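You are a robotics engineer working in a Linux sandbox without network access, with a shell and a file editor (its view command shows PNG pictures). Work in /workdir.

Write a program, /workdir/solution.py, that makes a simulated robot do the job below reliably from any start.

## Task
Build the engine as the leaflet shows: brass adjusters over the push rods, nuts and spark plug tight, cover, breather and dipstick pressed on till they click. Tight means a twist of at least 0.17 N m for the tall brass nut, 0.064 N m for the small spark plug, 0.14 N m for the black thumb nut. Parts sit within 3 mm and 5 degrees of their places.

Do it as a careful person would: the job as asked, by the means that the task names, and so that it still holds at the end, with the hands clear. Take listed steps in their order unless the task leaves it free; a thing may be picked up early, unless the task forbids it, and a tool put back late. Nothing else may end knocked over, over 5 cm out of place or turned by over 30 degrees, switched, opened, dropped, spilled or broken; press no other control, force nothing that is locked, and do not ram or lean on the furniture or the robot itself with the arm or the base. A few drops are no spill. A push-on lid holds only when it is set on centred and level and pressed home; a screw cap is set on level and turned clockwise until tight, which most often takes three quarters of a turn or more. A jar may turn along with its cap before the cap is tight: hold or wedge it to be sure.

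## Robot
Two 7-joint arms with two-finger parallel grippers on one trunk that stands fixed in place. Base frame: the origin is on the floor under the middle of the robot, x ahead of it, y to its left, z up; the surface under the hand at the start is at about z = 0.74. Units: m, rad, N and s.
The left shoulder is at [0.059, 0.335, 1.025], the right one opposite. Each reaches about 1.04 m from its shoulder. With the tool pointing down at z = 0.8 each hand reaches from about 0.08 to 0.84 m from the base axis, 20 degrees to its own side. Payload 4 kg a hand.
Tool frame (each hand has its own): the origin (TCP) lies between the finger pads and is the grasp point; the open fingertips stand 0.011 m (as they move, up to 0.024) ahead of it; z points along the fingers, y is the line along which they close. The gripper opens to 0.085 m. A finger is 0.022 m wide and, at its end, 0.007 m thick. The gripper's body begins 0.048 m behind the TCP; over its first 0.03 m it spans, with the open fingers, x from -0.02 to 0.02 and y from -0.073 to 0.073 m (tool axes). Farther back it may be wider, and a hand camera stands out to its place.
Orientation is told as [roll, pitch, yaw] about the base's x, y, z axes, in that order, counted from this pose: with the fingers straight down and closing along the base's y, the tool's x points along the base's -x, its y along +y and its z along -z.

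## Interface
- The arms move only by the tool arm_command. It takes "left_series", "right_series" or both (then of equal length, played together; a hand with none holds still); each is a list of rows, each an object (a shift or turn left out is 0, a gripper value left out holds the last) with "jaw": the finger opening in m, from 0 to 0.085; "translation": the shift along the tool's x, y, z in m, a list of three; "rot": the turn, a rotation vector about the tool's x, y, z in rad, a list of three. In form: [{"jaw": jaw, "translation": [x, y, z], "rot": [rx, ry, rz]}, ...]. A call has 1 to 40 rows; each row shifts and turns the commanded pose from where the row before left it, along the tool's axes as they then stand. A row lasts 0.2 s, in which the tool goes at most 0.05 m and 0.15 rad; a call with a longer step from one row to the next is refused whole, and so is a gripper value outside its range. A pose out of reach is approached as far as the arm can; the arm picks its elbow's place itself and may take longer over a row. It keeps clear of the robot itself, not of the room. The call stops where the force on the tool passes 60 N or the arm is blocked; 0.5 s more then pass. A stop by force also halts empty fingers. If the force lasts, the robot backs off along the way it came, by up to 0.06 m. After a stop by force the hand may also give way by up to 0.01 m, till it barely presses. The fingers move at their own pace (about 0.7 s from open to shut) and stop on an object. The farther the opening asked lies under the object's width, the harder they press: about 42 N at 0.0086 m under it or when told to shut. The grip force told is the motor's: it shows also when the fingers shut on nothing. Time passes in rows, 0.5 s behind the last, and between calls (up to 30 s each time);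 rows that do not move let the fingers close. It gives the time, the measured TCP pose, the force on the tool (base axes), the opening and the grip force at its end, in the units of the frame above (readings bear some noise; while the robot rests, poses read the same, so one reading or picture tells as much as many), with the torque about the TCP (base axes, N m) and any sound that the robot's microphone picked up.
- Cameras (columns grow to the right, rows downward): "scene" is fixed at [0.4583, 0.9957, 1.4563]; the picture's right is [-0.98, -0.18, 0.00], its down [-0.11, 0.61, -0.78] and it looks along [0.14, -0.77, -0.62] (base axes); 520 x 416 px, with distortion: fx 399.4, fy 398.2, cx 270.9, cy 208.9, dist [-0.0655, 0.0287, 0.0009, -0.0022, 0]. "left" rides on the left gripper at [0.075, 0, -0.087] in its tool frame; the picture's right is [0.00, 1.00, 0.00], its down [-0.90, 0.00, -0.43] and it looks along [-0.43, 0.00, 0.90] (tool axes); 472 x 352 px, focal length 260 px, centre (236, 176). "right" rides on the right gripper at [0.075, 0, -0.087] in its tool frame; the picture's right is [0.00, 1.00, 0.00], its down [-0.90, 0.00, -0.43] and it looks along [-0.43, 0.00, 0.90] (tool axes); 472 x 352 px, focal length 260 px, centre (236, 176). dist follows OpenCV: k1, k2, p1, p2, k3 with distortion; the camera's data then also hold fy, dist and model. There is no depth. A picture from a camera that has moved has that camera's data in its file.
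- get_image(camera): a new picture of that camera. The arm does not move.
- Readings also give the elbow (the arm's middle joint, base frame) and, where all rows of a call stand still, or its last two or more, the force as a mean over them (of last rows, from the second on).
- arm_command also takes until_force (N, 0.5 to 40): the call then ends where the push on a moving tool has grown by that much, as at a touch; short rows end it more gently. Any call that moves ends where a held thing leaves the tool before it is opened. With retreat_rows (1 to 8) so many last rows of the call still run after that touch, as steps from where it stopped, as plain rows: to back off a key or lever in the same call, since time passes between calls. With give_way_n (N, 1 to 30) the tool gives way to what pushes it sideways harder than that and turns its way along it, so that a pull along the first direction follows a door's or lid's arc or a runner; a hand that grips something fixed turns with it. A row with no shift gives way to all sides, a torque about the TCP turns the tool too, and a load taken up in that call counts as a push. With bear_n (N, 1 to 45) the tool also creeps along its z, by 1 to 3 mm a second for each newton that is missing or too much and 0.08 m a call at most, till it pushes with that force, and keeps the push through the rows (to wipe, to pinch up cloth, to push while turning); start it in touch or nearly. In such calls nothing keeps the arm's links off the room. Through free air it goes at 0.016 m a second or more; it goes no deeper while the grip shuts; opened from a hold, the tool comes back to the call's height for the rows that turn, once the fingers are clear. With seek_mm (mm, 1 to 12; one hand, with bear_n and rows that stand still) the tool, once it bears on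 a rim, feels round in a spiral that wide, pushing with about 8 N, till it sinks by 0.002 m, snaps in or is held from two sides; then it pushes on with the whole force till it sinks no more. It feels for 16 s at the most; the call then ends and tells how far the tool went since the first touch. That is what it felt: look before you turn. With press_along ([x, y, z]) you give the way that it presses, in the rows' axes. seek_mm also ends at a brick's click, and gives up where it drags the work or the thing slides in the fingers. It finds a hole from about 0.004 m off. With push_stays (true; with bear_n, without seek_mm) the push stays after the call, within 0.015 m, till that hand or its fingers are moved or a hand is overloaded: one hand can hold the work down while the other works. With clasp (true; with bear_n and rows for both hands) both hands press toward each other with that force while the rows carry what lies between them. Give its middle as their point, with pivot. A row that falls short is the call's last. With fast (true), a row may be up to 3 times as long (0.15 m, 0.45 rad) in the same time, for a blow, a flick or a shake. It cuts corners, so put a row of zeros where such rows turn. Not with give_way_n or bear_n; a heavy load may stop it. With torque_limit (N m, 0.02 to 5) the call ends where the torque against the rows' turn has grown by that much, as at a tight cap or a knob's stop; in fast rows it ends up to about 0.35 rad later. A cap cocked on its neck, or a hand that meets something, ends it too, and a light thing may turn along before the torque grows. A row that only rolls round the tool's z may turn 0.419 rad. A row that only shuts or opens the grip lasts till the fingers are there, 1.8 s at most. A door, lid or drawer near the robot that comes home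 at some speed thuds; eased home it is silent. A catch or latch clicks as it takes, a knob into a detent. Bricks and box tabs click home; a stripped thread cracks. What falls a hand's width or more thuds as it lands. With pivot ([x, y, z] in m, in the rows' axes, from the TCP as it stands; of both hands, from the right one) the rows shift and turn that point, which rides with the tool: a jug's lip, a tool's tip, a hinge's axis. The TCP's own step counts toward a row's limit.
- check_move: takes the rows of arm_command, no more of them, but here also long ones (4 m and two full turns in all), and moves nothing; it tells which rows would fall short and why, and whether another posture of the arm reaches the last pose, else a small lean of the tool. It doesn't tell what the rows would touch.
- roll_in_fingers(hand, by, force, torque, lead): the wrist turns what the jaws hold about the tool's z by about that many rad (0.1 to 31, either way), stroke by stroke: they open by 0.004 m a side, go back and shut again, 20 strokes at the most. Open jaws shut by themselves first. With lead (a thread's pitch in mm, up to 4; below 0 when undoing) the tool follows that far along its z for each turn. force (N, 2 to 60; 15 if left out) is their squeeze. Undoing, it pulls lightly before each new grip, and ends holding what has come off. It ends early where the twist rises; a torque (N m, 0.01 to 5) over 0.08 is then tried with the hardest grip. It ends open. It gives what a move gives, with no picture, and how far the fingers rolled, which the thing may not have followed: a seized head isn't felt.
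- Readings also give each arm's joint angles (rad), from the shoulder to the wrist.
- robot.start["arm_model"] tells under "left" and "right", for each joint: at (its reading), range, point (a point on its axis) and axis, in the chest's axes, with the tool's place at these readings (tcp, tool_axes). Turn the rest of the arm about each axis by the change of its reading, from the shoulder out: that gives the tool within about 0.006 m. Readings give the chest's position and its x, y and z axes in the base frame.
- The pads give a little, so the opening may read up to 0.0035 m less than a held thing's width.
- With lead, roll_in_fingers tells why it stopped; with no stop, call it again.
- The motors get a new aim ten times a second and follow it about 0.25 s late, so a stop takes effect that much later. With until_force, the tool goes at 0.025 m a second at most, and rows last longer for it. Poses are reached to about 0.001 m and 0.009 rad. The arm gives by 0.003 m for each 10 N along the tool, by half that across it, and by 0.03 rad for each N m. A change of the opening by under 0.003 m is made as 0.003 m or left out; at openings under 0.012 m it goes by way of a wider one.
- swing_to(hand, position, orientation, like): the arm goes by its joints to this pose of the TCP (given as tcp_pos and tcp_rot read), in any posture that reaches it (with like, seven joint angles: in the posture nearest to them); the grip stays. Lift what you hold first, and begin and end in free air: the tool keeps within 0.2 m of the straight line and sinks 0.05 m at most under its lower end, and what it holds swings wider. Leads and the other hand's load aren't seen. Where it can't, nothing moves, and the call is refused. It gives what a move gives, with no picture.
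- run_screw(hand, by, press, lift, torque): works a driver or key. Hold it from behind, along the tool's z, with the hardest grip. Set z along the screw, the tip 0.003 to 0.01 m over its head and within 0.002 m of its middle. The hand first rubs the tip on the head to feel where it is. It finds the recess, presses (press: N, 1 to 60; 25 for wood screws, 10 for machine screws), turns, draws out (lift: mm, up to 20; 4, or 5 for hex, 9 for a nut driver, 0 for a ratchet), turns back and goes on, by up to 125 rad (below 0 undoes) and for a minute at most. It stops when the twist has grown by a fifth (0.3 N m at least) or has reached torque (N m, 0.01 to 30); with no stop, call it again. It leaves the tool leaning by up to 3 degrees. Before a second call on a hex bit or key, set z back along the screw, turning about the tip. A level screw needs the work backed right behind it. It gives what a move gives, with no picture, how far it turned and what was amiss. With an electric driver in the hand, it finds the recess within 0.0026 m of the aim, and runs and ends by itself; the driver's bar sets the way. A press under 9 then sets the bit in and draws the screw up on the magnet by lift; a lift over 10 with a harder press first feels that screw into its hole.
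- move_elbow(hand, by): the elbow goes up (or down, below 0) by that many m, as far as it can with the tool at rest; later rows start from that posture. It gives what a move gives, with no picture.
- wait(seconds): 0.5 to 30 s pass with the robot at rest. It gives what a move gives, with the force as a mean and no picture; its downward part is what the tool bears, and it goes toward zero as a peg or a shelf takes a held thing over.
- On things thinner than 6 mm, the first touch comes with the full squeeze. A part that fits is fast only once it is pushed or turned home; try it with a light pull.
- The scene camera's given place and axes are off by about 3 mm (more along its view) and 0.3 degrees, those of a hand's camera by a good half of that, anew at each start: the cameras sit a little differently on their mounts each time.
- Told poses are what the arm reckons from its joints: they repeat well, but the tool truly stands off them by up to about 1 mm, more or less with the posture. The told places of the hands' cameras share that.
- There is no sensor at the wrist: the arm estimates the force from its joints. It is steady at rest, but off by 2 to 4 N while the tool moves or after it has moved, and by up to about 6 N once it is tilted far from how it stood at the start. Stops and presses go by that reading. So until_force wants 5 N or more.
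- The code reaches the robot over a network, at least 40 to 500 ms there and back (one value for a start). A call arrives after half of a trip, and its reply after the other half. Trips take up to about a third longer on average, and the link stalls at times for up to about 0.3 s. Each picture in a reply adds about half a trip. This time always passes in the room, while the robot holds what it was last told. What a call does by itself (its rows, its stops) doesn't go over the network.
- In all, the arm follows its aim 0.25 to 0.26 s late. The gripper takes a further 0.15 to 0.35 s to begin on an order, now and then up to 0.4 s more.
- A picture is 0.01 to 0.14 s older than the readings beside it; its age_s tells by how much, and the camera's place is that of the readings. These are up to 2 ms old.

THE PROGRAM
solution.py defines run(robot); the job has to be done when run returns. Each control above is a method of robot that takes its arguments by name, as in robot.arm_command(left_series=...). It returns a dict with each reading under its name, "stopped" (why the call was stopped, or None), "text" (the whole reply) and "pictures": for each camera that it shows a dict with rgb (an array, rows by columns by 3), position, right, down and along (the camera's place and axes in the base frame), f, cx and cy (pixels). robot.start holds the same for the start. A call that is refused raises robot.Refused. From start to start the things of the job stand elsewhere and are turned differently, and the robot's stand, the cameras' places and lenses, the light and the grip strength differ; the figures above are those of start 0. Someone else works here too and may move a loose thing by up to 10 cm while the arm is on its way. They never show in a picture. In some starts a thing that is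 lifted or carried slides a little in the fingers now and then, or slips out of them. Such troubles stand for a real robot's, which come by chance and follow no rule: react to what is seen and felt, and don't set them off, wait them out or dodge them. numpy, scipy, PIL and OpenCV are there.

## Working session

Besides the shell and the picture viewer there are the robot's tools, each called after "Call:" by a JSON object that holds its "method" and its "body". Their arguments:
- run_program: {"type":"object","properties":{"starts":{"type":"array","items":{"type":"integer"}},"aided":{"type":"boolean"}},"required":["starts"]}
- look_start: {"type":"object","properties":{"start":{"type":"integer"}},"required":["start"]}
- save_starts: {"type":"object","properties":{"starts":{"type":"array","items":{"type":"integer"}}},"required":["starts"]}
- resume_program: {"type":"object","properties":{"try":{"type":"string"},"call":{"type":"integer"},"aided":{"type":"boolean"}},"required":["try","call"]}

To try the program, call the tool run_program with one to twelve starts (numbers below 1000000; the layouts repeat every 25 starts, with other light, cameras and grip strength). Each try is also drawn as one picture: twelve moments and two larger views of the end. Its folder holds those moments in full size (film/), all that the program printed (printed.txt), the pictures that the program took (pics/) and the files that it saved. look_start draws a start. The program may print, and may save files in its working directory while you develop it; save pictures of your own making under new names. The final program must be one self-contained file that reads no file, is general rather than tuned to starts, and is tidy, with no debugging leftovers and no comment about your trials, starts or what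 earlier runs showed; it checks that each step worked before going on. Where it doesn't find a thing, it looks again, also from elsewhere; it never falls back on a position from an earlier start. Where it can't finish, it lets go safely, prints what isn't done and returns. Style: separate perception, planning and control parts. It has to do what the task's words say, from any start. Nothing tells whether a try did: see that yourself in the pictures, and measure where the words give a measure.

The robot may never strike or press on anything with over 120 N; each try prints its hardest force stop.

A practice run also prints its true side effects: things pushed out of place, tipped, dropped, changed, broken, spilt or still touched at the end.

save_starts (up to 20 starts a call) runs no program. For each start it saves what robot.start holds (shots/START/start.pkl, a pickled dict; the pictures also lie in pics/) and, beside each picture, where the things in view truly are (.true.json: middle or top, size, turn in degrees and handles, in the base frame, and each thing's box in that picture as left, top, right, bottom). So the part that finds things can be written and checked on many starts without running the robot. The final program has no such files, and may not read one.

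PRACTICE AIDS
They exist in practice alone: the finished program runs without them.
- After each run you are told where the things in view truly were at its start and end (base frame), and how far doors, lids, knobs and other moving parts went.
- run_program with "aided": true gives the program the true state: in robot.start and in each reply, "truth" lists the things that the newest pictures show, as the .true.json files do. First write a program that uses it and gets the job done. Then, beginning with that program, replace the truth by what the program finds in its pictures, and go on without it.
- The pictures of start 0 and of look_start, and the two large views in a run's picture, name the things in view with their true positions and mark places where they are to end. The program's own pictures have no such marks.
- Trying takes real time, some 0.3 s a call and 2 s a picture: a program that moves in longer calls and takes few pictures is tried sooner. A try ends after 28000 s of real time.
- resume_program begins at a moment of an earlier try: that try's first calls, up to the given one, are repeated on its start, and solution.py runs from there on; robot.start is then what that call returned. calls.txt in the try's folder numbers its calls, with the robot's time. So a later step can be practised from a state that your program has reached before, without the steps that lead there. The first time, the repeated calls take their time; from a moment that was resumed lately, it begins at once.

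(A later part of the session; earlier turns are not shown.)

```bash
cd /workdir; cat src/30_* src/35_*
```

```text
# --- The kit. A part's frame has its origin under the middle of its bore or axis, and lies
# --- parallel to the engine's once the part is fitted: z up, the push rods toward -x.

TABLE = 0.74
STUDS = [(x, y) for x in (30, -30) for y in (40, -40)]
VALVE_LINES = (10.5, -10.5)
ROCKER_STUD, PLUG_HOLE, OIL_TUBE, NIPPLE = (-22, 0), (30, 0), (-32, -108), (30, -108)


ROUND = 24  # the symmetry of a round part
UPRIGHT, LYING, UPSIDE_DOWN = np.eye(4), turn(y=-math.pi / 2), turn(x=math.pi)
ON_ANY_SIDE = (UPRIGHT, LYING, turn(y=math.pi / 2), turn(x=math.pi / 2), turn(x=-math.pi / 2), UPSIDE_DOWN)


class Part(Shape):
    """A named shape. symmetry counts the turns about z that leave it as it was; a reversible one
    is the same end for end. attitudes are the ways that it can lie, the usual one first; it may be
    set down in the first steady ones. Lying, it may also tip by some angle onto its foot."""

    def __init__(self, name, *solids, spacing=1.2, symmetry=1, reversible=False, attitudes=(UPRIGHT,),
                 steady=2, tips=0.0):
        super().__init__(*solids, spacing=spacing)
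        self.name, self.symmetry, self.reversible = name, symmetry, reversible
        self.rests = [self._resting(attitude) for attitude in attitudes]
        self.steady_rests = self.rests[:steady]
        self.lying = [self._resting(turn(y=angle) @ LYING) for angle in (0, tips)] if tips else []
        ends = (UPRIGHT, shift(z=2 * self.middle[2]) @ UPSIDE_DOWN)[:1 + reversible]
        self.symmetries = np.array([end @ turn(z=2 * math.pi * k / symmetry) for end in ends for k in range(symmetry)])

    def _resting(self, attitude):
        return shift(*-apply(attitude, self.middle)[:2], -apply(attitude, self.hull)[:, 2].min()) @ attitude

    def can_turn(self, place):
        """Whether a turn about the vertical makes a difference to it at this pose."""
        return self.symmetry != ROUND or abs(place[2, 2]) < 0.9

    def look_alikes(self, place):
        """The poses in which it looks much the same as at this one: turned about the vertical, or tipped."""
        leans, angles = [place], np.arange(4 // self.symmetry) * math.pi / 2
        if self.symmetry == ROUND:
            angles = (0, math.pi) if self.can_turn(place) and not self.reversible else (0,)
        if self.lying and self.can_turn(place):
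            leans = [place @ inverse(nearest_attitude(self.lying, place)) @ rest for rest in self.lying]
        return [spun(lean, angle, apply(lean, self.middle)) for lean in leans for angle in angles]

    def seen_from_above(self, rest):
        """Coloured points on it and their colours, and points just outside its outline."""
        points, colours = self.visible_patches(rest, 10 * UP, most=40)
        edges = apply(rest, self.visible_edges(10 * rest[2, :3])[0])
        outline = cv2.convexHull(edges[:, :2].astype(np.float32))[:, 0]
        halo, tangents = along_outline(outline, 0.04)
        heights = edges[np.linalg.norm(edges[:, :2] - halo[:, None], axis=2).argmin(1), 2]
        halo = lifted(halo, heights) + np.cross(lifted(tangents), UP) * min(4 * MM + 0.1 * self.radius, 0.015)
        return points, colours, halo


def nearest_attitude(rests, place):
    """The one of the rests in which the same side is up as at this pose."""
    return max(rests, key=lambda rest: rest[2, :3] @ place[2, :3])


def flange(zs, **looks):
    return Solid((-60, 46), (-52, 52), zs, 8, **looks)


def plate(name, height, colour, *marks, **traits):
    """A flange with the bore, the push rods' window and the holes for the studs."""
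    return Part(name, flange((0, height), colour=colour, edges="t"), hole(41.3, height), *marks,
                Solid((-51.3, -34.7), (-18.2, 18.2), (height, height), 3, edges="t"),
                *[hole(6.5, height, x, y) for x, y in STUDS], spacing=2.5, **traits)


def walls(xs, ys, zs, thickness):
    spans = [((x, x + thickness), ys) for x in (xs[0], xs[1] - thickness)]
    spans += [(xs, (y, y + thickness)) for y in (ys[0], ys[1] - thickness)]
    return [Solid(*span, zs, colour="metal", edges="") for span in spans]


CRANKCASE = Part(
    "crankcase",
    Solid((-79, 70), (-143, 124), (0, 6), colour="red", edges="tb"),
    Solid((-78, -68), (-50, 50), (5, 6.2), edges=""),
    Solid((-68, 58), (-62, 62), (6, 70), 14, edges=""),
    Solid((-54, 54), (-128, -50), (6, 46), 12, edges=""),
    flange((70, 80), colour="metal", edges="t"),
    rod(40.5, (80, 117), edges="ts"),
    rod(73.5, (-101.7, -77.7), 0, 46.7, colour="black", frame=ALONG_Y),
    rod(20, (-110, -62), 0, 46.7, edges="", frame=ALONG_Y),
    rod(19.8, (46, 94.7), *OIL_TUBE, edges="ts"), hole(10.7, 94.7, *OIL_TUBE),
    rod(18, (46, 68), *NIPPLE, edges="ts"), rod(9.6, (68, 80), *NIPPLE, edges=""),
    *[hole(10.7, 80, -43, y) for y in VALVE_LINES],
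    *[rod(11, (6, 12), x, y, edges="") for x in (-69, 60) for y in (-133, 114)],
    *[rod(5.5, (80, 177), x, y, edges="ts") for x, y in STUDS], spacing=3)
SOCKETS = [(105, 20, 12.3, 14), (63, 20, 12.3, 14), (21, 18, 10.5, 17),  # y, outside, inside, top
           (-21, 14.5, 6.5, 33), (-63, 14.5, 6.5, 33), (-105, 20, 11.5, 51)]
RACK = Part(
    "rack", Solid((-20.2, 20.2), (-124, 124), (0, 3.5), colour="slate", edges="t"),
    *[rod(outside, (3.5, top), 0, y, edges="ts" if top > 20 else "") for y, outside, _, top in SOCKETS],
    *[hole(inside, top, 0, y) for y, _, inside, top in SOCKETS], spacing=2.5)
GASKET_REST = Part(
    "gasket rest", Solid((-24, 24), (-126, 126), (0, 2), colour="wood", edges="t"),
    *[Solid((-45, 45), (y - 4, y + 4), (2, 12), colour="wood", edges="t") for y in (-97, -39, 39, 97)],
    spacing=4, symmetry=2)
LEAFLET = Part(
    "leaflet", Solid((0, 304), (-213, 213), (-2, 0), colour="white", edges="t", frame=turn(y=-60 * DEG)),
    Solid((5, 200), (-215, 215), (0, 8), edges=""), spacing=8)

FOLLOWER = Part(
    "cam follower",
    rod(11.6, (0, 10), colour="metal", edges=""), rod(11.6, (10, 27), colour="metal", edges="s"),
    rod(11, (27, 28), colour="metal", edges="t"),
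    spacing=1, symmetry=ROUND, attitudes=(UPRIGHT, LYING))
BASE_GASKET = plate("base gasket", 1.5, "yellow")
HEAD_GASKET = plate("head gasket", 1.5, "copper")
BARREL = plate("barrel", 56, "black", hole(44.5, 56))
HEAD = Part(
    "cylinder head", flange((0, 26), colour="metal", edges="t"), *[hole(6.5, 26, x, y) for x, y in STUDS],
    hole(9.5, 26, *PLUG_HOLE), hole(19, 26, *PLUG_HOLE), rod(5.5, (26, 69), *ROCKER_STUD, edges="ts"),
    *walls((-58, 14), (-24, 24), (26, 34), 4), *walls((-54.6, 10.6), (-20.5, 20.5), (26, 41.5), 2.7),
    Solid((-54.6, 10.6), (-20.5, 20.5), (41.5, 41.5), 3, edges="t"),
    Solid((-51.9, 7.9), (-17.8, 17.8), (41.5, 41.5), 1, edges="t"),
    *[hole(6, 26, -43, y) for y in VALVE_LINES], *[rod(15, (26, 41), 0, y, edges="t") for y in VALVE_LINES],
    spacing=2.5)
NUT = Part(
    "brass nut", rod(14.7, (0, 16.9), colour="yellow"), rod(22, (16.9, 30), colour="yellow"), hole(5.7, 30),
    symmetry=ROUND, attitudes=(LYING, UPRIGHT, UPSIDE_DOWN), tips=14 * DEG)
SPARK_PLUG = Part(
    "spark plug", rod(10, (0, 10), edges="bs"), rod(17, (10, 21), colour="metal", edges="ts"),
    rod(12.2, (21, 40), colour="white", edges="s"), rod(11.8, (40, 55), colour="metal", edges="s"),
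    rod(9.5, (55, 57), edges="t"), rod(5.8, (57, 66), colour="metal", edges="ts"),
    symmetry=ROUND, attitudes=(turn(y=-3 * DEG) @ LYING,))
PUSH_ROD = Part(
    "push rod", rod(5.7, (1.5, 90.5), colour="metal", edges="s"), rod(3.8, (0, 92), colour="metal", edges="tb"),
    symmetry=ROUND, reversible=True, attitudes=(LYING,))
ROCKER = Part(
    "rocker", Solid((-8.1, 8.1), (-6.6, 6.6), (0, 32.3), 1.5, "metal", "t"), hole(5.9, 32.3),
    *[Solid(xs, (y - 3.8, y + 3.8), (-8, 0), colour="black", edges="t", frame=shift(z=0.030) @ turn(y=slope))
      for y in VALVE_LINES for xs, slope in (((-25, 1), -0.2), ((-1, 24), 0.2))],
    *[rod(7.8, (25, 30.4), -20.5, y, colour="yellow", edges="t") for y in VALVE_LINES])
THUMB_NUT = Part(
    "thumb nut", rod(14, (0, 3.5), colour="black", edges="b"), rod(21.7, (3.5, 14), colour="black"),
    hole(5.8, 14), symmetry=ROUND, attitudes=(UPRIGHT, LYING, UPSIDE_DOWN))
COVER = Part(
    "rocker cover", Solid((-35.6, 35.6), (-23.7, 23.7), (0, 43), 4, "red"),
    *[Solid((-27, 27), (y - 1.5, y + 1.5), (43, 45), edges="t") for y in (-12, -4, 4, 12)],
    spacing=2.5, symmetry=2, attitudes=ON_ANY_SIDE, steady=4)
DIPSTICK = Part(
    "dipstick", rod(4.5, (0, 35.5), colour="metal", edges="s"), rod(11, (35.5, 44.5), colour="black", edges="s"),
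    rod(19.3, (44.5, 62.5), colour="yellow", edges="bs"), rod(17, (62.5, 64), colour="yellow", edges="t"),
    symmetry=ROUND, attitudes=(LYING,))
BREATHER = Part(
    "breather", rod(17.4, (0, 10), colour="black", edges="bs"), rod(28.7, (10, 13), edges=""),
    rod(27.9, (13, 26), colour="blue", edges="bs"), rod(28.7, (26, 29.2), colour="metal", edges="t"),
    symmetry=ROUND, attitudes=(UPRIGHT, LYING, UPSIDE_DOWN))

# Where parts stand in the rack, and how deep.
RACKED = {SPARK_PLUG: ([shift(0, 21 * MM, 7 * MM)], 10 * MM),
          PUSH_ROD: ([shift(0, y * MM, 5 * MM) for y in (-21, -63)], 28 * MM)}
GASKETS, GASKET_LEVEL = (BASE_GASKET, HEAD_GASKET), 12 * MM


# --- How each part can be held, and the steps of the leaflet ---

@dataclass(eq=False)
class Hold:
    """The tool's pose and the pinched point in a part's frame, and the opening on it; the jaws
    may open wider by play. In a rough hold the part may turn as the fingers close."""
    tool: np.ndarray
    point: np.ndarray
    width: float
    play: float
    cost: float
    rough: bool = False


def holds(point, width, bites, yaws=(0,), pitches=(0,), play=14, cost=0.0):
    """Holds about a point of a part, in mm and degrees. Each bite tells how far that point
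    lies aside of the pads' middle and how far behind their tips."""
    deepest = max(depth for _, depth in bites)
    return [Hold(tool_pose(np.array(point) * MM, yaw * DEG, pitch * DEG)
                 @ shift(aside * MM, 0, depth * MM - fingertip(width * MM)),
                 np.array(point) * MM, width * MM, play * MM, cost + 0.06 * abs(aside) + 0.2 * (deepest - depth))
            for aside, depth in bites for yaw in yaws for pitch in pitches]


def either_way(*angles):
    return sorted({sign * angle for angle in angles for sign in (1, -1)})


BITES = ((0, 7), (5, 7), (-5, 7), (0, 4), (6, 2.5), (-6, 2.5))
SLANTS = either_way(0, 15, 30, 45, 60, 75, 90)
ANY_SLANT = SLANTS + either_way(105, 120, 135)
GASKET_HOLDS = holds((-55.6, 0, 0), 8.9, ((0, 5.5), (5, 5.5), (-5, 5.5), (0, -0.5)), either_way(90), play=6)
HOLDS = {
    FOLLOWER: holds((0, 0, 23), 11.8, BITES, pitches=SLANTS),
    BASE_GASKET: GASKET_HOLDS,
    BARREL: holds((-26.5, 0, 45), 14.9, ((0, 7),), either_way(90), play=6),
    HEAD_GASKET: GASKET_HOLDS,
    HEAD: holds((-8, 0, 27), 47.9, ((0, 0),), (0, 180)) + holds((-8, 0, 29), 47.9, ((0, 0),), (0, 180), (12, -12), cost=2),
    NUT: holds((0, 0, 24), 22.1, BITES, pitches=ANY_SLANT),
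    SPARK_PLUG: holds((0, 0, 48), 11.9, BITES, pitches=SLANTS),
    PUSH_ROD: (holds((0, 0, 84), 5.9, ((0, 7),), pitches=(0, -15, -30, -45))
               + holds((0, 0, 84), 5.9, ((0, 7),), pitches=(15,), cost=1)
               + holds((0, 0, 78), 5.9, ((0, 2.2),), pitches=(90, -90), cost=1)),
    ROCKER: holds((0, 0, 26), 28.4, ((0, 7), (0, 4), (7, 6), (-7, 6)), (0, 180), SLANTS),
    THUMB_NUT: (holds((0, 0, 10), 21.5, BITES, pitches=SLANTS)
                + holds((0, 0, 5), 21.5, ((0, 1),), pitches=(135, -135), cost=1)),
    COVER: (holds((0, 0, 34), 47.9, ((0, 10), (0, 5)), pitches=either_way(0, 15, 30, 45))
            + holds((0, 0, 22), 47.9, ((0, 3),), pitches=either_way(45, 90, 135), cost=1)
            + holds((0, 0, 22), 71.2, ((0, 3),), (90,), either_way(0, 45, 90, 135), play=12, cost=2)),
    DIPSTICK: holds((0, 0, 55), 19.3, BITES, pitches=SLANTS + either_way(105, 120)),
    BREATHER: holds((0, 0, 22), 28.4, BITES, pitches=ANY_SLANT),
}


class Step:
    """One part to fit. Heights are those of its foot in the engine's frame, in mm.

    The way in begins at the mouth; where it is shallow, the mouth's height is felt first. A light
    push takes the part down to rest, or else to its seat; from rest it is screwed on with the
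    torque, or pressed on. It may fall the last drop mm by itself. The host is the thing to aim by.
    A sighting of the fitted part has at least the score shows.
    """

    def __init__(self, part, at, seat, mouth, host, rest=None, drop=0, torque=None, shallow=False, shows=0.5):
        self.part, self.host, self.torque, self.shallow, self.shows = part, host, torque, shallow, shows
        self.seat = shift(*np.array([*at, seat]) * MM)
        self.travel = 0.0 if rest is None else (rest - seat) * MM
        self.way_in, self.drop = (mouth - seat) * MM - self.travel, drop * MM


THREAD_PITCH = 1 * MM
STEPS = [
    *[Step(FOLLOWER, (-43, y), 63, 80, CRANKCASE, drop=8, shallow=True) for y in VALVE_LINES],
    Step(BASE_GASKET, (0, 0), 80, 177, CRANKCASE, drop=22),
    Step(BARREL, (0, 0), 81.5, 177, CRANKCASE),
    Step(HEAD_GASKET, (0, 0), 137.5, 177, CRANKCASE, drop=10),
    Step(HEAD, (0, 0), 139, 177, CRANKCASE),
    *[Step(NUT, STUDS[k], 165, 177, CRANKCASE, rest=171, torque=0.28, shallow=True) for k in (0, 3, 1, 2)],
    Step(SPARK_PLUG, PLUG_HOLE, 154, 165, HEAD, rest=159, torque=0.12, shallow=True),
    *[Step(PUSH_ROD, (-43, y), 91, 165, HEAD, drop=40, shows=0.35) for y in VALVE_LINES],
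    Step(ROCKER, ROCKER_STUD, 165, 208, HEAD, drop=8),
    Step(THUMB_NUT, ROCKER_STUD, 197, 208, HEAD, rest=203, torque=0.25, shallow=True),
    Step(COVER, ROCKER_STUD, 173, 181, HEAD, rest=175.5),
    Step(DIPSTICK, OIL_TUBE, 50, 59.2, CRANKCASE, rest=52.5),
    Step(BREATHER, NIPPLE, 69.7, 80, CRANKCASE, rest=71.3, shallow=True),
]
```

```bash
cd /workdir; cat src/55_*
```

```text
# --- Room for the gripper ---

@lru_cache(maxsize=None)
def gripper_points(opening_mm):
    """Points over the pads, and over the rest of the gripper; its back is left out."""
    def spread(solids, spacing):
        samples = [solid.face_samples(spacing * MM) for solid in solids]
        return np.vstack([points[normals[:, 2] > -0.5] for points, normals in samples])
    pads = [solid for solid in fingers(opening_mm).solids if solid.corners[:, 2].max() > 0]
    links = [solid for solid in fingers(opening_mm).solids if solid not in pads]
    return spread(pads, 3), np.vstack([spread(links, 7), spread(HAND_BODY, 12)])


def whole_gripper(opening):
    return np.vstack(gripper_points(round(opening / MM)))


class Room:
    """Grades the room that the gripper has between things: 0 none, 1 tight, 2 fair, 3 ample."""

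    PLAYS = np.array([0, 5, 9, 14]) * MM
    COSTS = np.array([math.inf, 2.5, 0.7, 0])

    def __init__(self, things):
        self.tight, self.fair, self.ample = (HeightMap(things, margin * MM) for margin in (1, 4, 8))

    def _points(self, width):
        """The gripper as it is just before it closes on this width, but reaching as deep as after."""
        opening = width + self.PLAYS[1]
        return [points + UP * (fingertip(width) - fingertip(opening))
                for points in gripper_points(round(opening / MM))]

    def grades(self, tools, width):
        pads, rest = self._points(width)
        grades = np.zeros(len(tools), int)
        for grade, (for_pads, for_rest, headroom) in enumerate(
                ((self.tight, self.fair, 3), (self.fair, self.ample, 3), (self.ample, self.ample, 12))):
            for heights, points, least in ((for_pads, pads, 0.4), (for_rest, rest, headroom)):
                left = np.flatnonzero(grades == grade)
                grades[left[heights.clearance(tools[left], points) < least * MM]] -= 10
            grades[grades == grade] += 1
        return grades % 10

    def headroom(self, tool, width):
        """How far the gripper can go down from this pose."""
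        pads, rest = self._points(width)
        return min(self.tight.clearance(tool, pads)[0], self.fair.clearance(tool, rest)[0] - 2 * MM)


# --- Which hand takes a part how, and where to ---

APPROACH, SHORT_APPROACH = 0.07, 0.035  # the straight way down to a part, and back up


@dataclass
class Grip:
    """A part's pose, the same turned by its symmetry to suit a hold, and the opening to come and go with."""
    resting: np.ndarray
    place: np.ndarray
    opening: float


@dataclass
class Leg:
    """One carry of a thing, to its seat if final, or else to a spot on the mat."""
    thing: Thing
    hand: "Hand"
    hold: Hold
    take: Grip
    leave: Grip
    final: bool
    cost: float


class Grips:
    """The best grip on a part at each of some poses, for each hand and each of the holds."""

    def __init__(self, part, holds, places, room, hands, tilt_cost=0.5):
        self.holds, self.hold_costs = holds, np.array([hold.cost for hold in holds])
        self.places = np.array(places)[:, None] @ part.symmetries
        tools = self.places[:, :, None] @ np.array([hold.tool for hold in self.holds])
        usable = (np.abs(tools[..., 2, 1]) < 0.1) & (tools[..., 2, 2] < 0.05)
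        costs = np.full((len(hands), *usable.shape), math.inf)
        for hand, table in zip(hands, costs):
            table[usable] = hand_costs(hand, tools[usable]) + tilt_cost * tilt_costs(tools[usable])
        widths = np.broadcast_to([hold.width for hold in self.holds], usable.shape)
        self.grades = np.zeros(usable.shape, int)
        for width in {hold.width for hold in self.holds}:
            chosen = np.isfinite(costs).any(0) & (widths == width)
            self.grades[chosen] = room.grades(tools[chosen], width)
        costs = np.moveaxis(costs + Room.COSTS[self.grades], 0, 2)
        self.turns, self.costs = costs.argmin(1), costs.min(1)

    def grip(self, place, hand, hold):
        best = self.turns[place, hand, hold]
        play = min(Room.PLAYS[self.grades[place, best, hold]], self.holds[hold].play)
        return Grip(self.places[place, 0], self.places[place, best], self.holds[hold].width + play)


def tilt_costs(tools):
    """Steep fingers are better, and so is a steep view."""
    fingers_tilt = np.arccos(np.clip(-tools[:, 2, 2], -1, 1))
    camera_tilt = np.arccos(np.clip(-tools[:, 2, :3] @ CAMERA_MOUNT[:3, 2], -1, 1))
    return (fingers_tilt / (40 * DEG)) ** 2 + (camera_tilt / (60 * DEG)) ** 2


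def hand_costs(hand, tools, approach=APPROACH):
    """What it costs the hand to come down to each pose: strain, turning, and earlier failures there."""
    ease = np.minimum(hand.kinematics.ease(tools), hand.kinematics.ease(raised(tools, approach)))
    costs = np.where(ease > 0.05, 3 * (1 - ease) ** 2, math.inf) + 0.1 * angles_to(tools, hand.aim)
    for failed in hand.failures:
        near = np.linalg.norm(tools[:, :3, 3] - failed[:3, 3], axis=1) < 0.03
        costs += 2 * (near & (angles_to(tools, failed) < 0.4))
    return costs


def angles_to(frames, other):
    return np.arccos(np.clip((np.sum(frames[:, :3, :3] * other[:3, :3], (1, 2)) - 1) / 2, -1, 1))


def free_spots(things, count=3):
    """Clear places on the mat, apart from each other, that both arms can get to."""
    handy = np.array([0.44, 0.0, TABLE])
    spots = handy + grid((0.12, 0.34), 0.02)
    room = np.min([thing.distance(spots + UP * 5 * MM) for thing in things], 0)
    worth = np.minimum(room, 0.09) - 0.1 * np.linalg.norm(spots - handy, axis=1)
    chosen = []
    for _ in range(count):
        chosen.append(spots[worth.argmax()])
        worth[np.linalg.norm(spots - chosen[-1], axis=1) < 0.12] = -1
    return chosen


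def rough_holds(thing):
    """Holds across the thing as it lies, from any side, good enough for shifting it."""
    points, found = apply(thing.pose, thing.shape.skin) - thing.middle, []
    for yaw in np.arange(24) * 15:
        along, across = (points @ turn(z=yaw * DEG)[:3, :2]).T
        low, high = np.percentile(across[np.abs(along) < 12 * MM], (0, 100))
        width = 3 * math.ceil((high - low) / (3 * MM))
        centre = apply(turn(z=yaw * DEG), [0, (low + high) / 2, 0]) + thing.middle
        for pitch, lift in itertools.product(either_way(0, 15, 30, 45), (1.5, 7.5)):
            depth = (-points[:, 2].min() / MM - lift - 11 * abs(math.sin(pitch * DEG))) / math.cos(pitch * DEG)
            if depth > -2 and width < 78:
                hold, = holds(centre / MM, width, ((0, min(depth, 10)),), (yaw,), (pitch,))
                found.append(Hold(inverse(thing.pose) @ hold.tool, apply(inverse(thing.pose), centre),
                                  hold.width, hold.play, 0.1 * lift, rough=True))
    return found


class Router:
    """Plans how a part gets to its seat: in one carry, or with new grips at spots on the mat."""

    REGRIP = 2.5

    def __init__(self, bench, hands):
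        self.bench, self.hands = bench, hands

    def leg(self, thing, goal):
        """The first leg of the cheapest way for the thing to the goal, or None."""
        part, things = thing.shape, self.bench.things(without=thing)
        room = Room([other for other in things if part not in GASKETS or other.shape is not GASKET_REST])
        taking = Grips(part, HOLDS[part], [thing.pose], room, self.hands)
        if np.isinf(taking.costs.min()):
            return None
        seating = Grips(part, HOLDS[part], [goal], room, self.hands, tilt_cost=1.0)
        direct = self._cheapest(thing, taking, seating, final=True)
        if part in GASKETS or direct and direct.cost < taking.costs.min() + seating.costs.min() + self.REGRIP:
            return direct
        resting = Grips(part, HOLDS[part], self._places(part, part.steady_rests, things), room, self.hands)
        onward = seating.costs[0]
        for _ in range(3):
            remaining = (resting.costs + resting.hold_costs + onward).min((1, 2)) + self.REGRIP
            onward = np.minimum(onward, (resting.costs + remaining[:, None, None]).min(0))
        indirect = self._cheapest(thing, taking, resting, remaining[:, None, None])
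        return min(filter(None, (direct, indirect)), key=lambda leg: leg.cost, default=None)

    def leg_aside(self, thing):
        """A leg that takes the thing, lying as it does, to a clear spot, or None."""
        part, room = thing.shape, Room(self.bench.things(without=thing))
        places = self._places(part, [nearest_attitude(part.rests, thing.pose)], self.bench.things())
        for choice in filter(None, (HOLDS[part], rough_holds(thing))) if part not in GASKETS else ():
            leg = self._cheapest(thing, Grips(part, choice, [thing.pose], room, self.hands),
                                 Grips(part, choice, places, room, self.hands))
            if leg:
                return leg
        return None

    def refuge(self, leg):
        """Where to leave a thing that cannot go on: at a clear spot, or else where it came from."""
        part, things = leg.thing.shape, self.bench.things()
        places = self._places(part, [nearest_attitude(part.rests, leg.take.resting)], things)
        grips = Grips(part, [leg.hold], places, Room(things), [leg.hand])
        if part in GASKETS or np.isinf(grips.costs.min()):
            return leg.take
        return grips.grip(grips.costs.argmin(), 0, 0)

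    def obstacles(self, thing):
        """The loose things that keep the gripper from its best grip on the thing, the worst first."""
        grips = Grips(thing.shape, HOLDS[thing.shape], [thing.pose], Room(self.bench.fixed), self.hands)
        _, hand, hold = np.unravel_index((grips.costs + grips.hold_costs).argmin(), grips.costs.shape)
        grip = grips.grip(0, hand, hold)
        gripper = apply(grip.place @ grips.holds[hold].tool, whole_gripper(grip.opening))
        gaps = {other: other.distance(gripper).min() for other in self.bench.loose if other is not thing}
        return sorted((other for other in gaps if gaps[other] < 0.015), key=gaps.get)

    @staticmethod
    def _places(part, rests, things):
        return [shift(*spot) @ turn(z=yaw) @ rest for spot in free_spots(things) for rest in rests
                for yaw in np.arange(12 if part.can_turn(rest) else 1) * math.pi / 6]

    def _cheapest(self, thing, taking, leaving, remaining=0.0, final=False):
        costs = taking.costs + taking.hold_costs + leaving.costs + remaining
        place, hand, hold = np.unravel_index(costs.argmin(), costs.shape)
        if np.isinf(costs.min()):
            return None
        return Leg(thing, self.hands[hand], taking.holds[hold], taking.grip(0, hand, hold),
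                   leaving.grip(place, hand, hold), final, costs.min())


def upright_tools(point):
    """Poses with the fingers straight down at this point, all round."""
    return np.array([tool_pose(point, yaw) for yaw in np.arange(24) * math.pi / 12])


def screwing_grip(thing, seat, room, hands):
    """A hand, a pose and an opening for turning the thing, with room all round down to its seat."""
    options = []
    for hold in filter(lambda hold: np.allclose(hold.tool[:2, 2:], 0), HOLDS[thing.shape]):
        tools = upright_tools(thing.pose[:3, 3] + hold.tool[:3, 3])
        lowest = raised(tools, seat[2, 3] - thing.pose[2, 3] - 1.5 * MM)
        crowding = 5 * np.mean(room.grades(lowest, hold.width + 7 * MM) == 0)
        for hand in hands:
            costs = hand_costs(hand, tools, SHORT_APPROACH) + 0.5 * np.abs(hand.kinematics.solve(tools)[0][:, 6])
            options.append((costs.min() + hold.cost + 4 * crowding, hand, tools[costs.argmin()], hold.width + 10 * MM))
    return best_option(options, f"turn the {thing.shape.name}")


def pressing_pose(thing, room, hands):
    """A hand and a pose with its closed fingertips on the middle of the thing's top."""
    top = thing.pose[:3, 3] + UP * thing.shape.hull[:, 2].max()
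    tools = upright_tools(top + UP * fingertip(0))
    crowding = Room.COSTS[room.grades(raised(tools, -5 * MM), 0)]
    costs = [hand_costs(hand, tools, SHORT_APPROACH) + crowding for hand in hands]
    return best_option([(cost.min(), hand, tools[cost.argmin()]) for hand, cost in zip(hands, costs)],
                       f"press on the {thing.shape.name}")


def best_option(options, purpose):
    cost, *choice = min(options, key=lambda option: option[0])
    if np.isinf(cost):
        raise Trouble(f"no hand has room to {purpose}")
    return choice


# --- Where to look from, and how to get there ---

TRAVEL_FLOOR, TRAVEL_MARGIN = TABLE + 0.06, 0.015


def viewpoint(hands, things, screens, target, distance, yaw, slant):
    """A hand and a pose, clear of the things, that show the target past the screens: from about
    this far, with about this yaw of the tool and this angle of the view from the vertical."""
    wishes = np.array(list(itertools.product(np.arange(-12, 12) * 15 * DEG, np.array([-30, -15, 0, 15, 30, 45]) * DEG,
                                             (1, 1.25, 1.5))))
    tools = []
    for turned, slanted, stretch in wishes:
        facing = tool_pose((0, 0, 0), yaw + turned, 25 * DEG - slanted)
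        tools.append(shift(*target - apply(facing @ CAMERA_MOUNT, [0, 0, distance * stretch])) @ facing)
    tools = np.array(tools)
    costs = 0.6 * np.abs(wishes[:, 0]) + 3 * np.abs(wishes[:, 1] - slant) + 3 * (wishes[:, 2] - 1)
    heights = HeightMap(things, TRAVEL_MARGIN)
    costs[heights.clearance(tools, whole_gripper(FULLY_OPEN)[::3]) < TRAVEL_MARGIN] = math.inf
    eyes = (tools @ CAMERA_MOUNT)[:, :3, 3]
    hidden = np.zeros(len(eyes), bool)
    for screen in filter(lambda screen: screen.distance(target) > MM, screens):
        hidden |= screen.hides(eyes, target)
    costs += 5 * hidden
    totals = [costs + hand_costs(hand, tools, approach=0) for hand in hands]
    return best_option([(total.min(), hand, tools[total.argmin()]) for hand, total in zip(hands, totals)], "look")


def taut(heights):
    """The lowest line over the heights that nowhere sags."""
    corners = []
    for k, height in enumerate(heights):
        while len(corners) > 1 and np.interp(corners[-1], (corners[-2], k),
                                             (heights[corners[-2]], height)) >= heights[corners[-1]]:
            corners.pop()
        corners.append(k)
    return np.interp(np.arange(len(heights)), corners, heights[corners])


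def ways_over(hand, goal, heights, points):
    """Ways that take these points of the tool's frame up, over the heights and down to the goal:
    first those that come easily to the arm, the plainest of them first."""
    direct = hand.kinematics.way(hand.aim, hand.joints[6], [goal], 0.03)
    halfway = direct[len(direct) // 2]
    detours = [pose(frame[:3, 3] + share * (hand.kinematics.handy - frame[:3, 3]) * [1, 1, 0], frame[:3, :3])
               for share in (0.4, 1) for frame in (halfway, hand.aim, goal)]
    upright, awkward = [straightened(hand.aim), straightened(goal)], []
    for stops in ([], *([detour] for detour in detours), upright):
        targets = [*stops, goal]
        poses = np.array([hand.aim] + hand.kinematics.way(hand.aim, hand.joints[6], targets, 0.03))
        lifts = ndimage.maximum_filter1d(np.maximum(TRAVEL_MARGIN - heights.clearance(poses, points), 0), 3)
        poses[:, 2, 3] = taut(poses[:, 2, 3] + lifts)
        corners = [hand.aim, *poses, goal]
        way = [step for start, end in zip(corners, corners[1:]) for step in glide(start, end)]
        ease = hand.kinematics.ease(poses, roll_matters=False).min()
        if ease > 0:
            yield way
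        else:
            awkward.append((ease, way))
    yield from (way for _, way in sorted(awkward, key=lambda pair: -pair[0]))


# --- Where to feel for a hole ---

class HoleHunt:
    """The chances of where a hole is, near the tool pose centre, as taps keep missing it."""

    CAPTURE, CHAMFER = 0.55 * MM, 1.4 * MM

    def __init__(self, centre):
        across = unit(centre[:3, 1] * [1, 1, 0])
        offsets = grid((4 * MM, 4 * MM), 0.1 * MM)
        self.spots = (centre[:3, 3] + offsets @ np.array([across, np.cross(UP, across), UP]))[:, :2]
        self.beside = (centre[:3, 3] + 4 * MM * across)[:2]
        spread = np.sum((offsets[:, :2] / (0.7 * MM, 0.9 * MM)) ** 2, 1)
        self.chances = (1 + spread / 4) ** -3

    def miss(self, spot, depth):
        """A tap came to stand this deep under the rim; it sinks a little where the hole is near."""
        distances = np.linalg.norm(self.spots - spot, axis=1)
        if depth > -MM:
            self.chances *= 1 - 0.85 * np.exp(-(distances / self.CAPTURE) ** 4)
        if depth > self.CHAMFER / 2:
            self.chances *= 0.3 + np.exp(-(distances / (self.CAPTURE + self.CHAMFER)) ** 4)

    def next_try(self):
        side = round(math.sqrt(len(self.chances)))
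        return self.spots[ndimage.gaussian_filter(self.chances.reshape(side, side), 5).argmax()]
```

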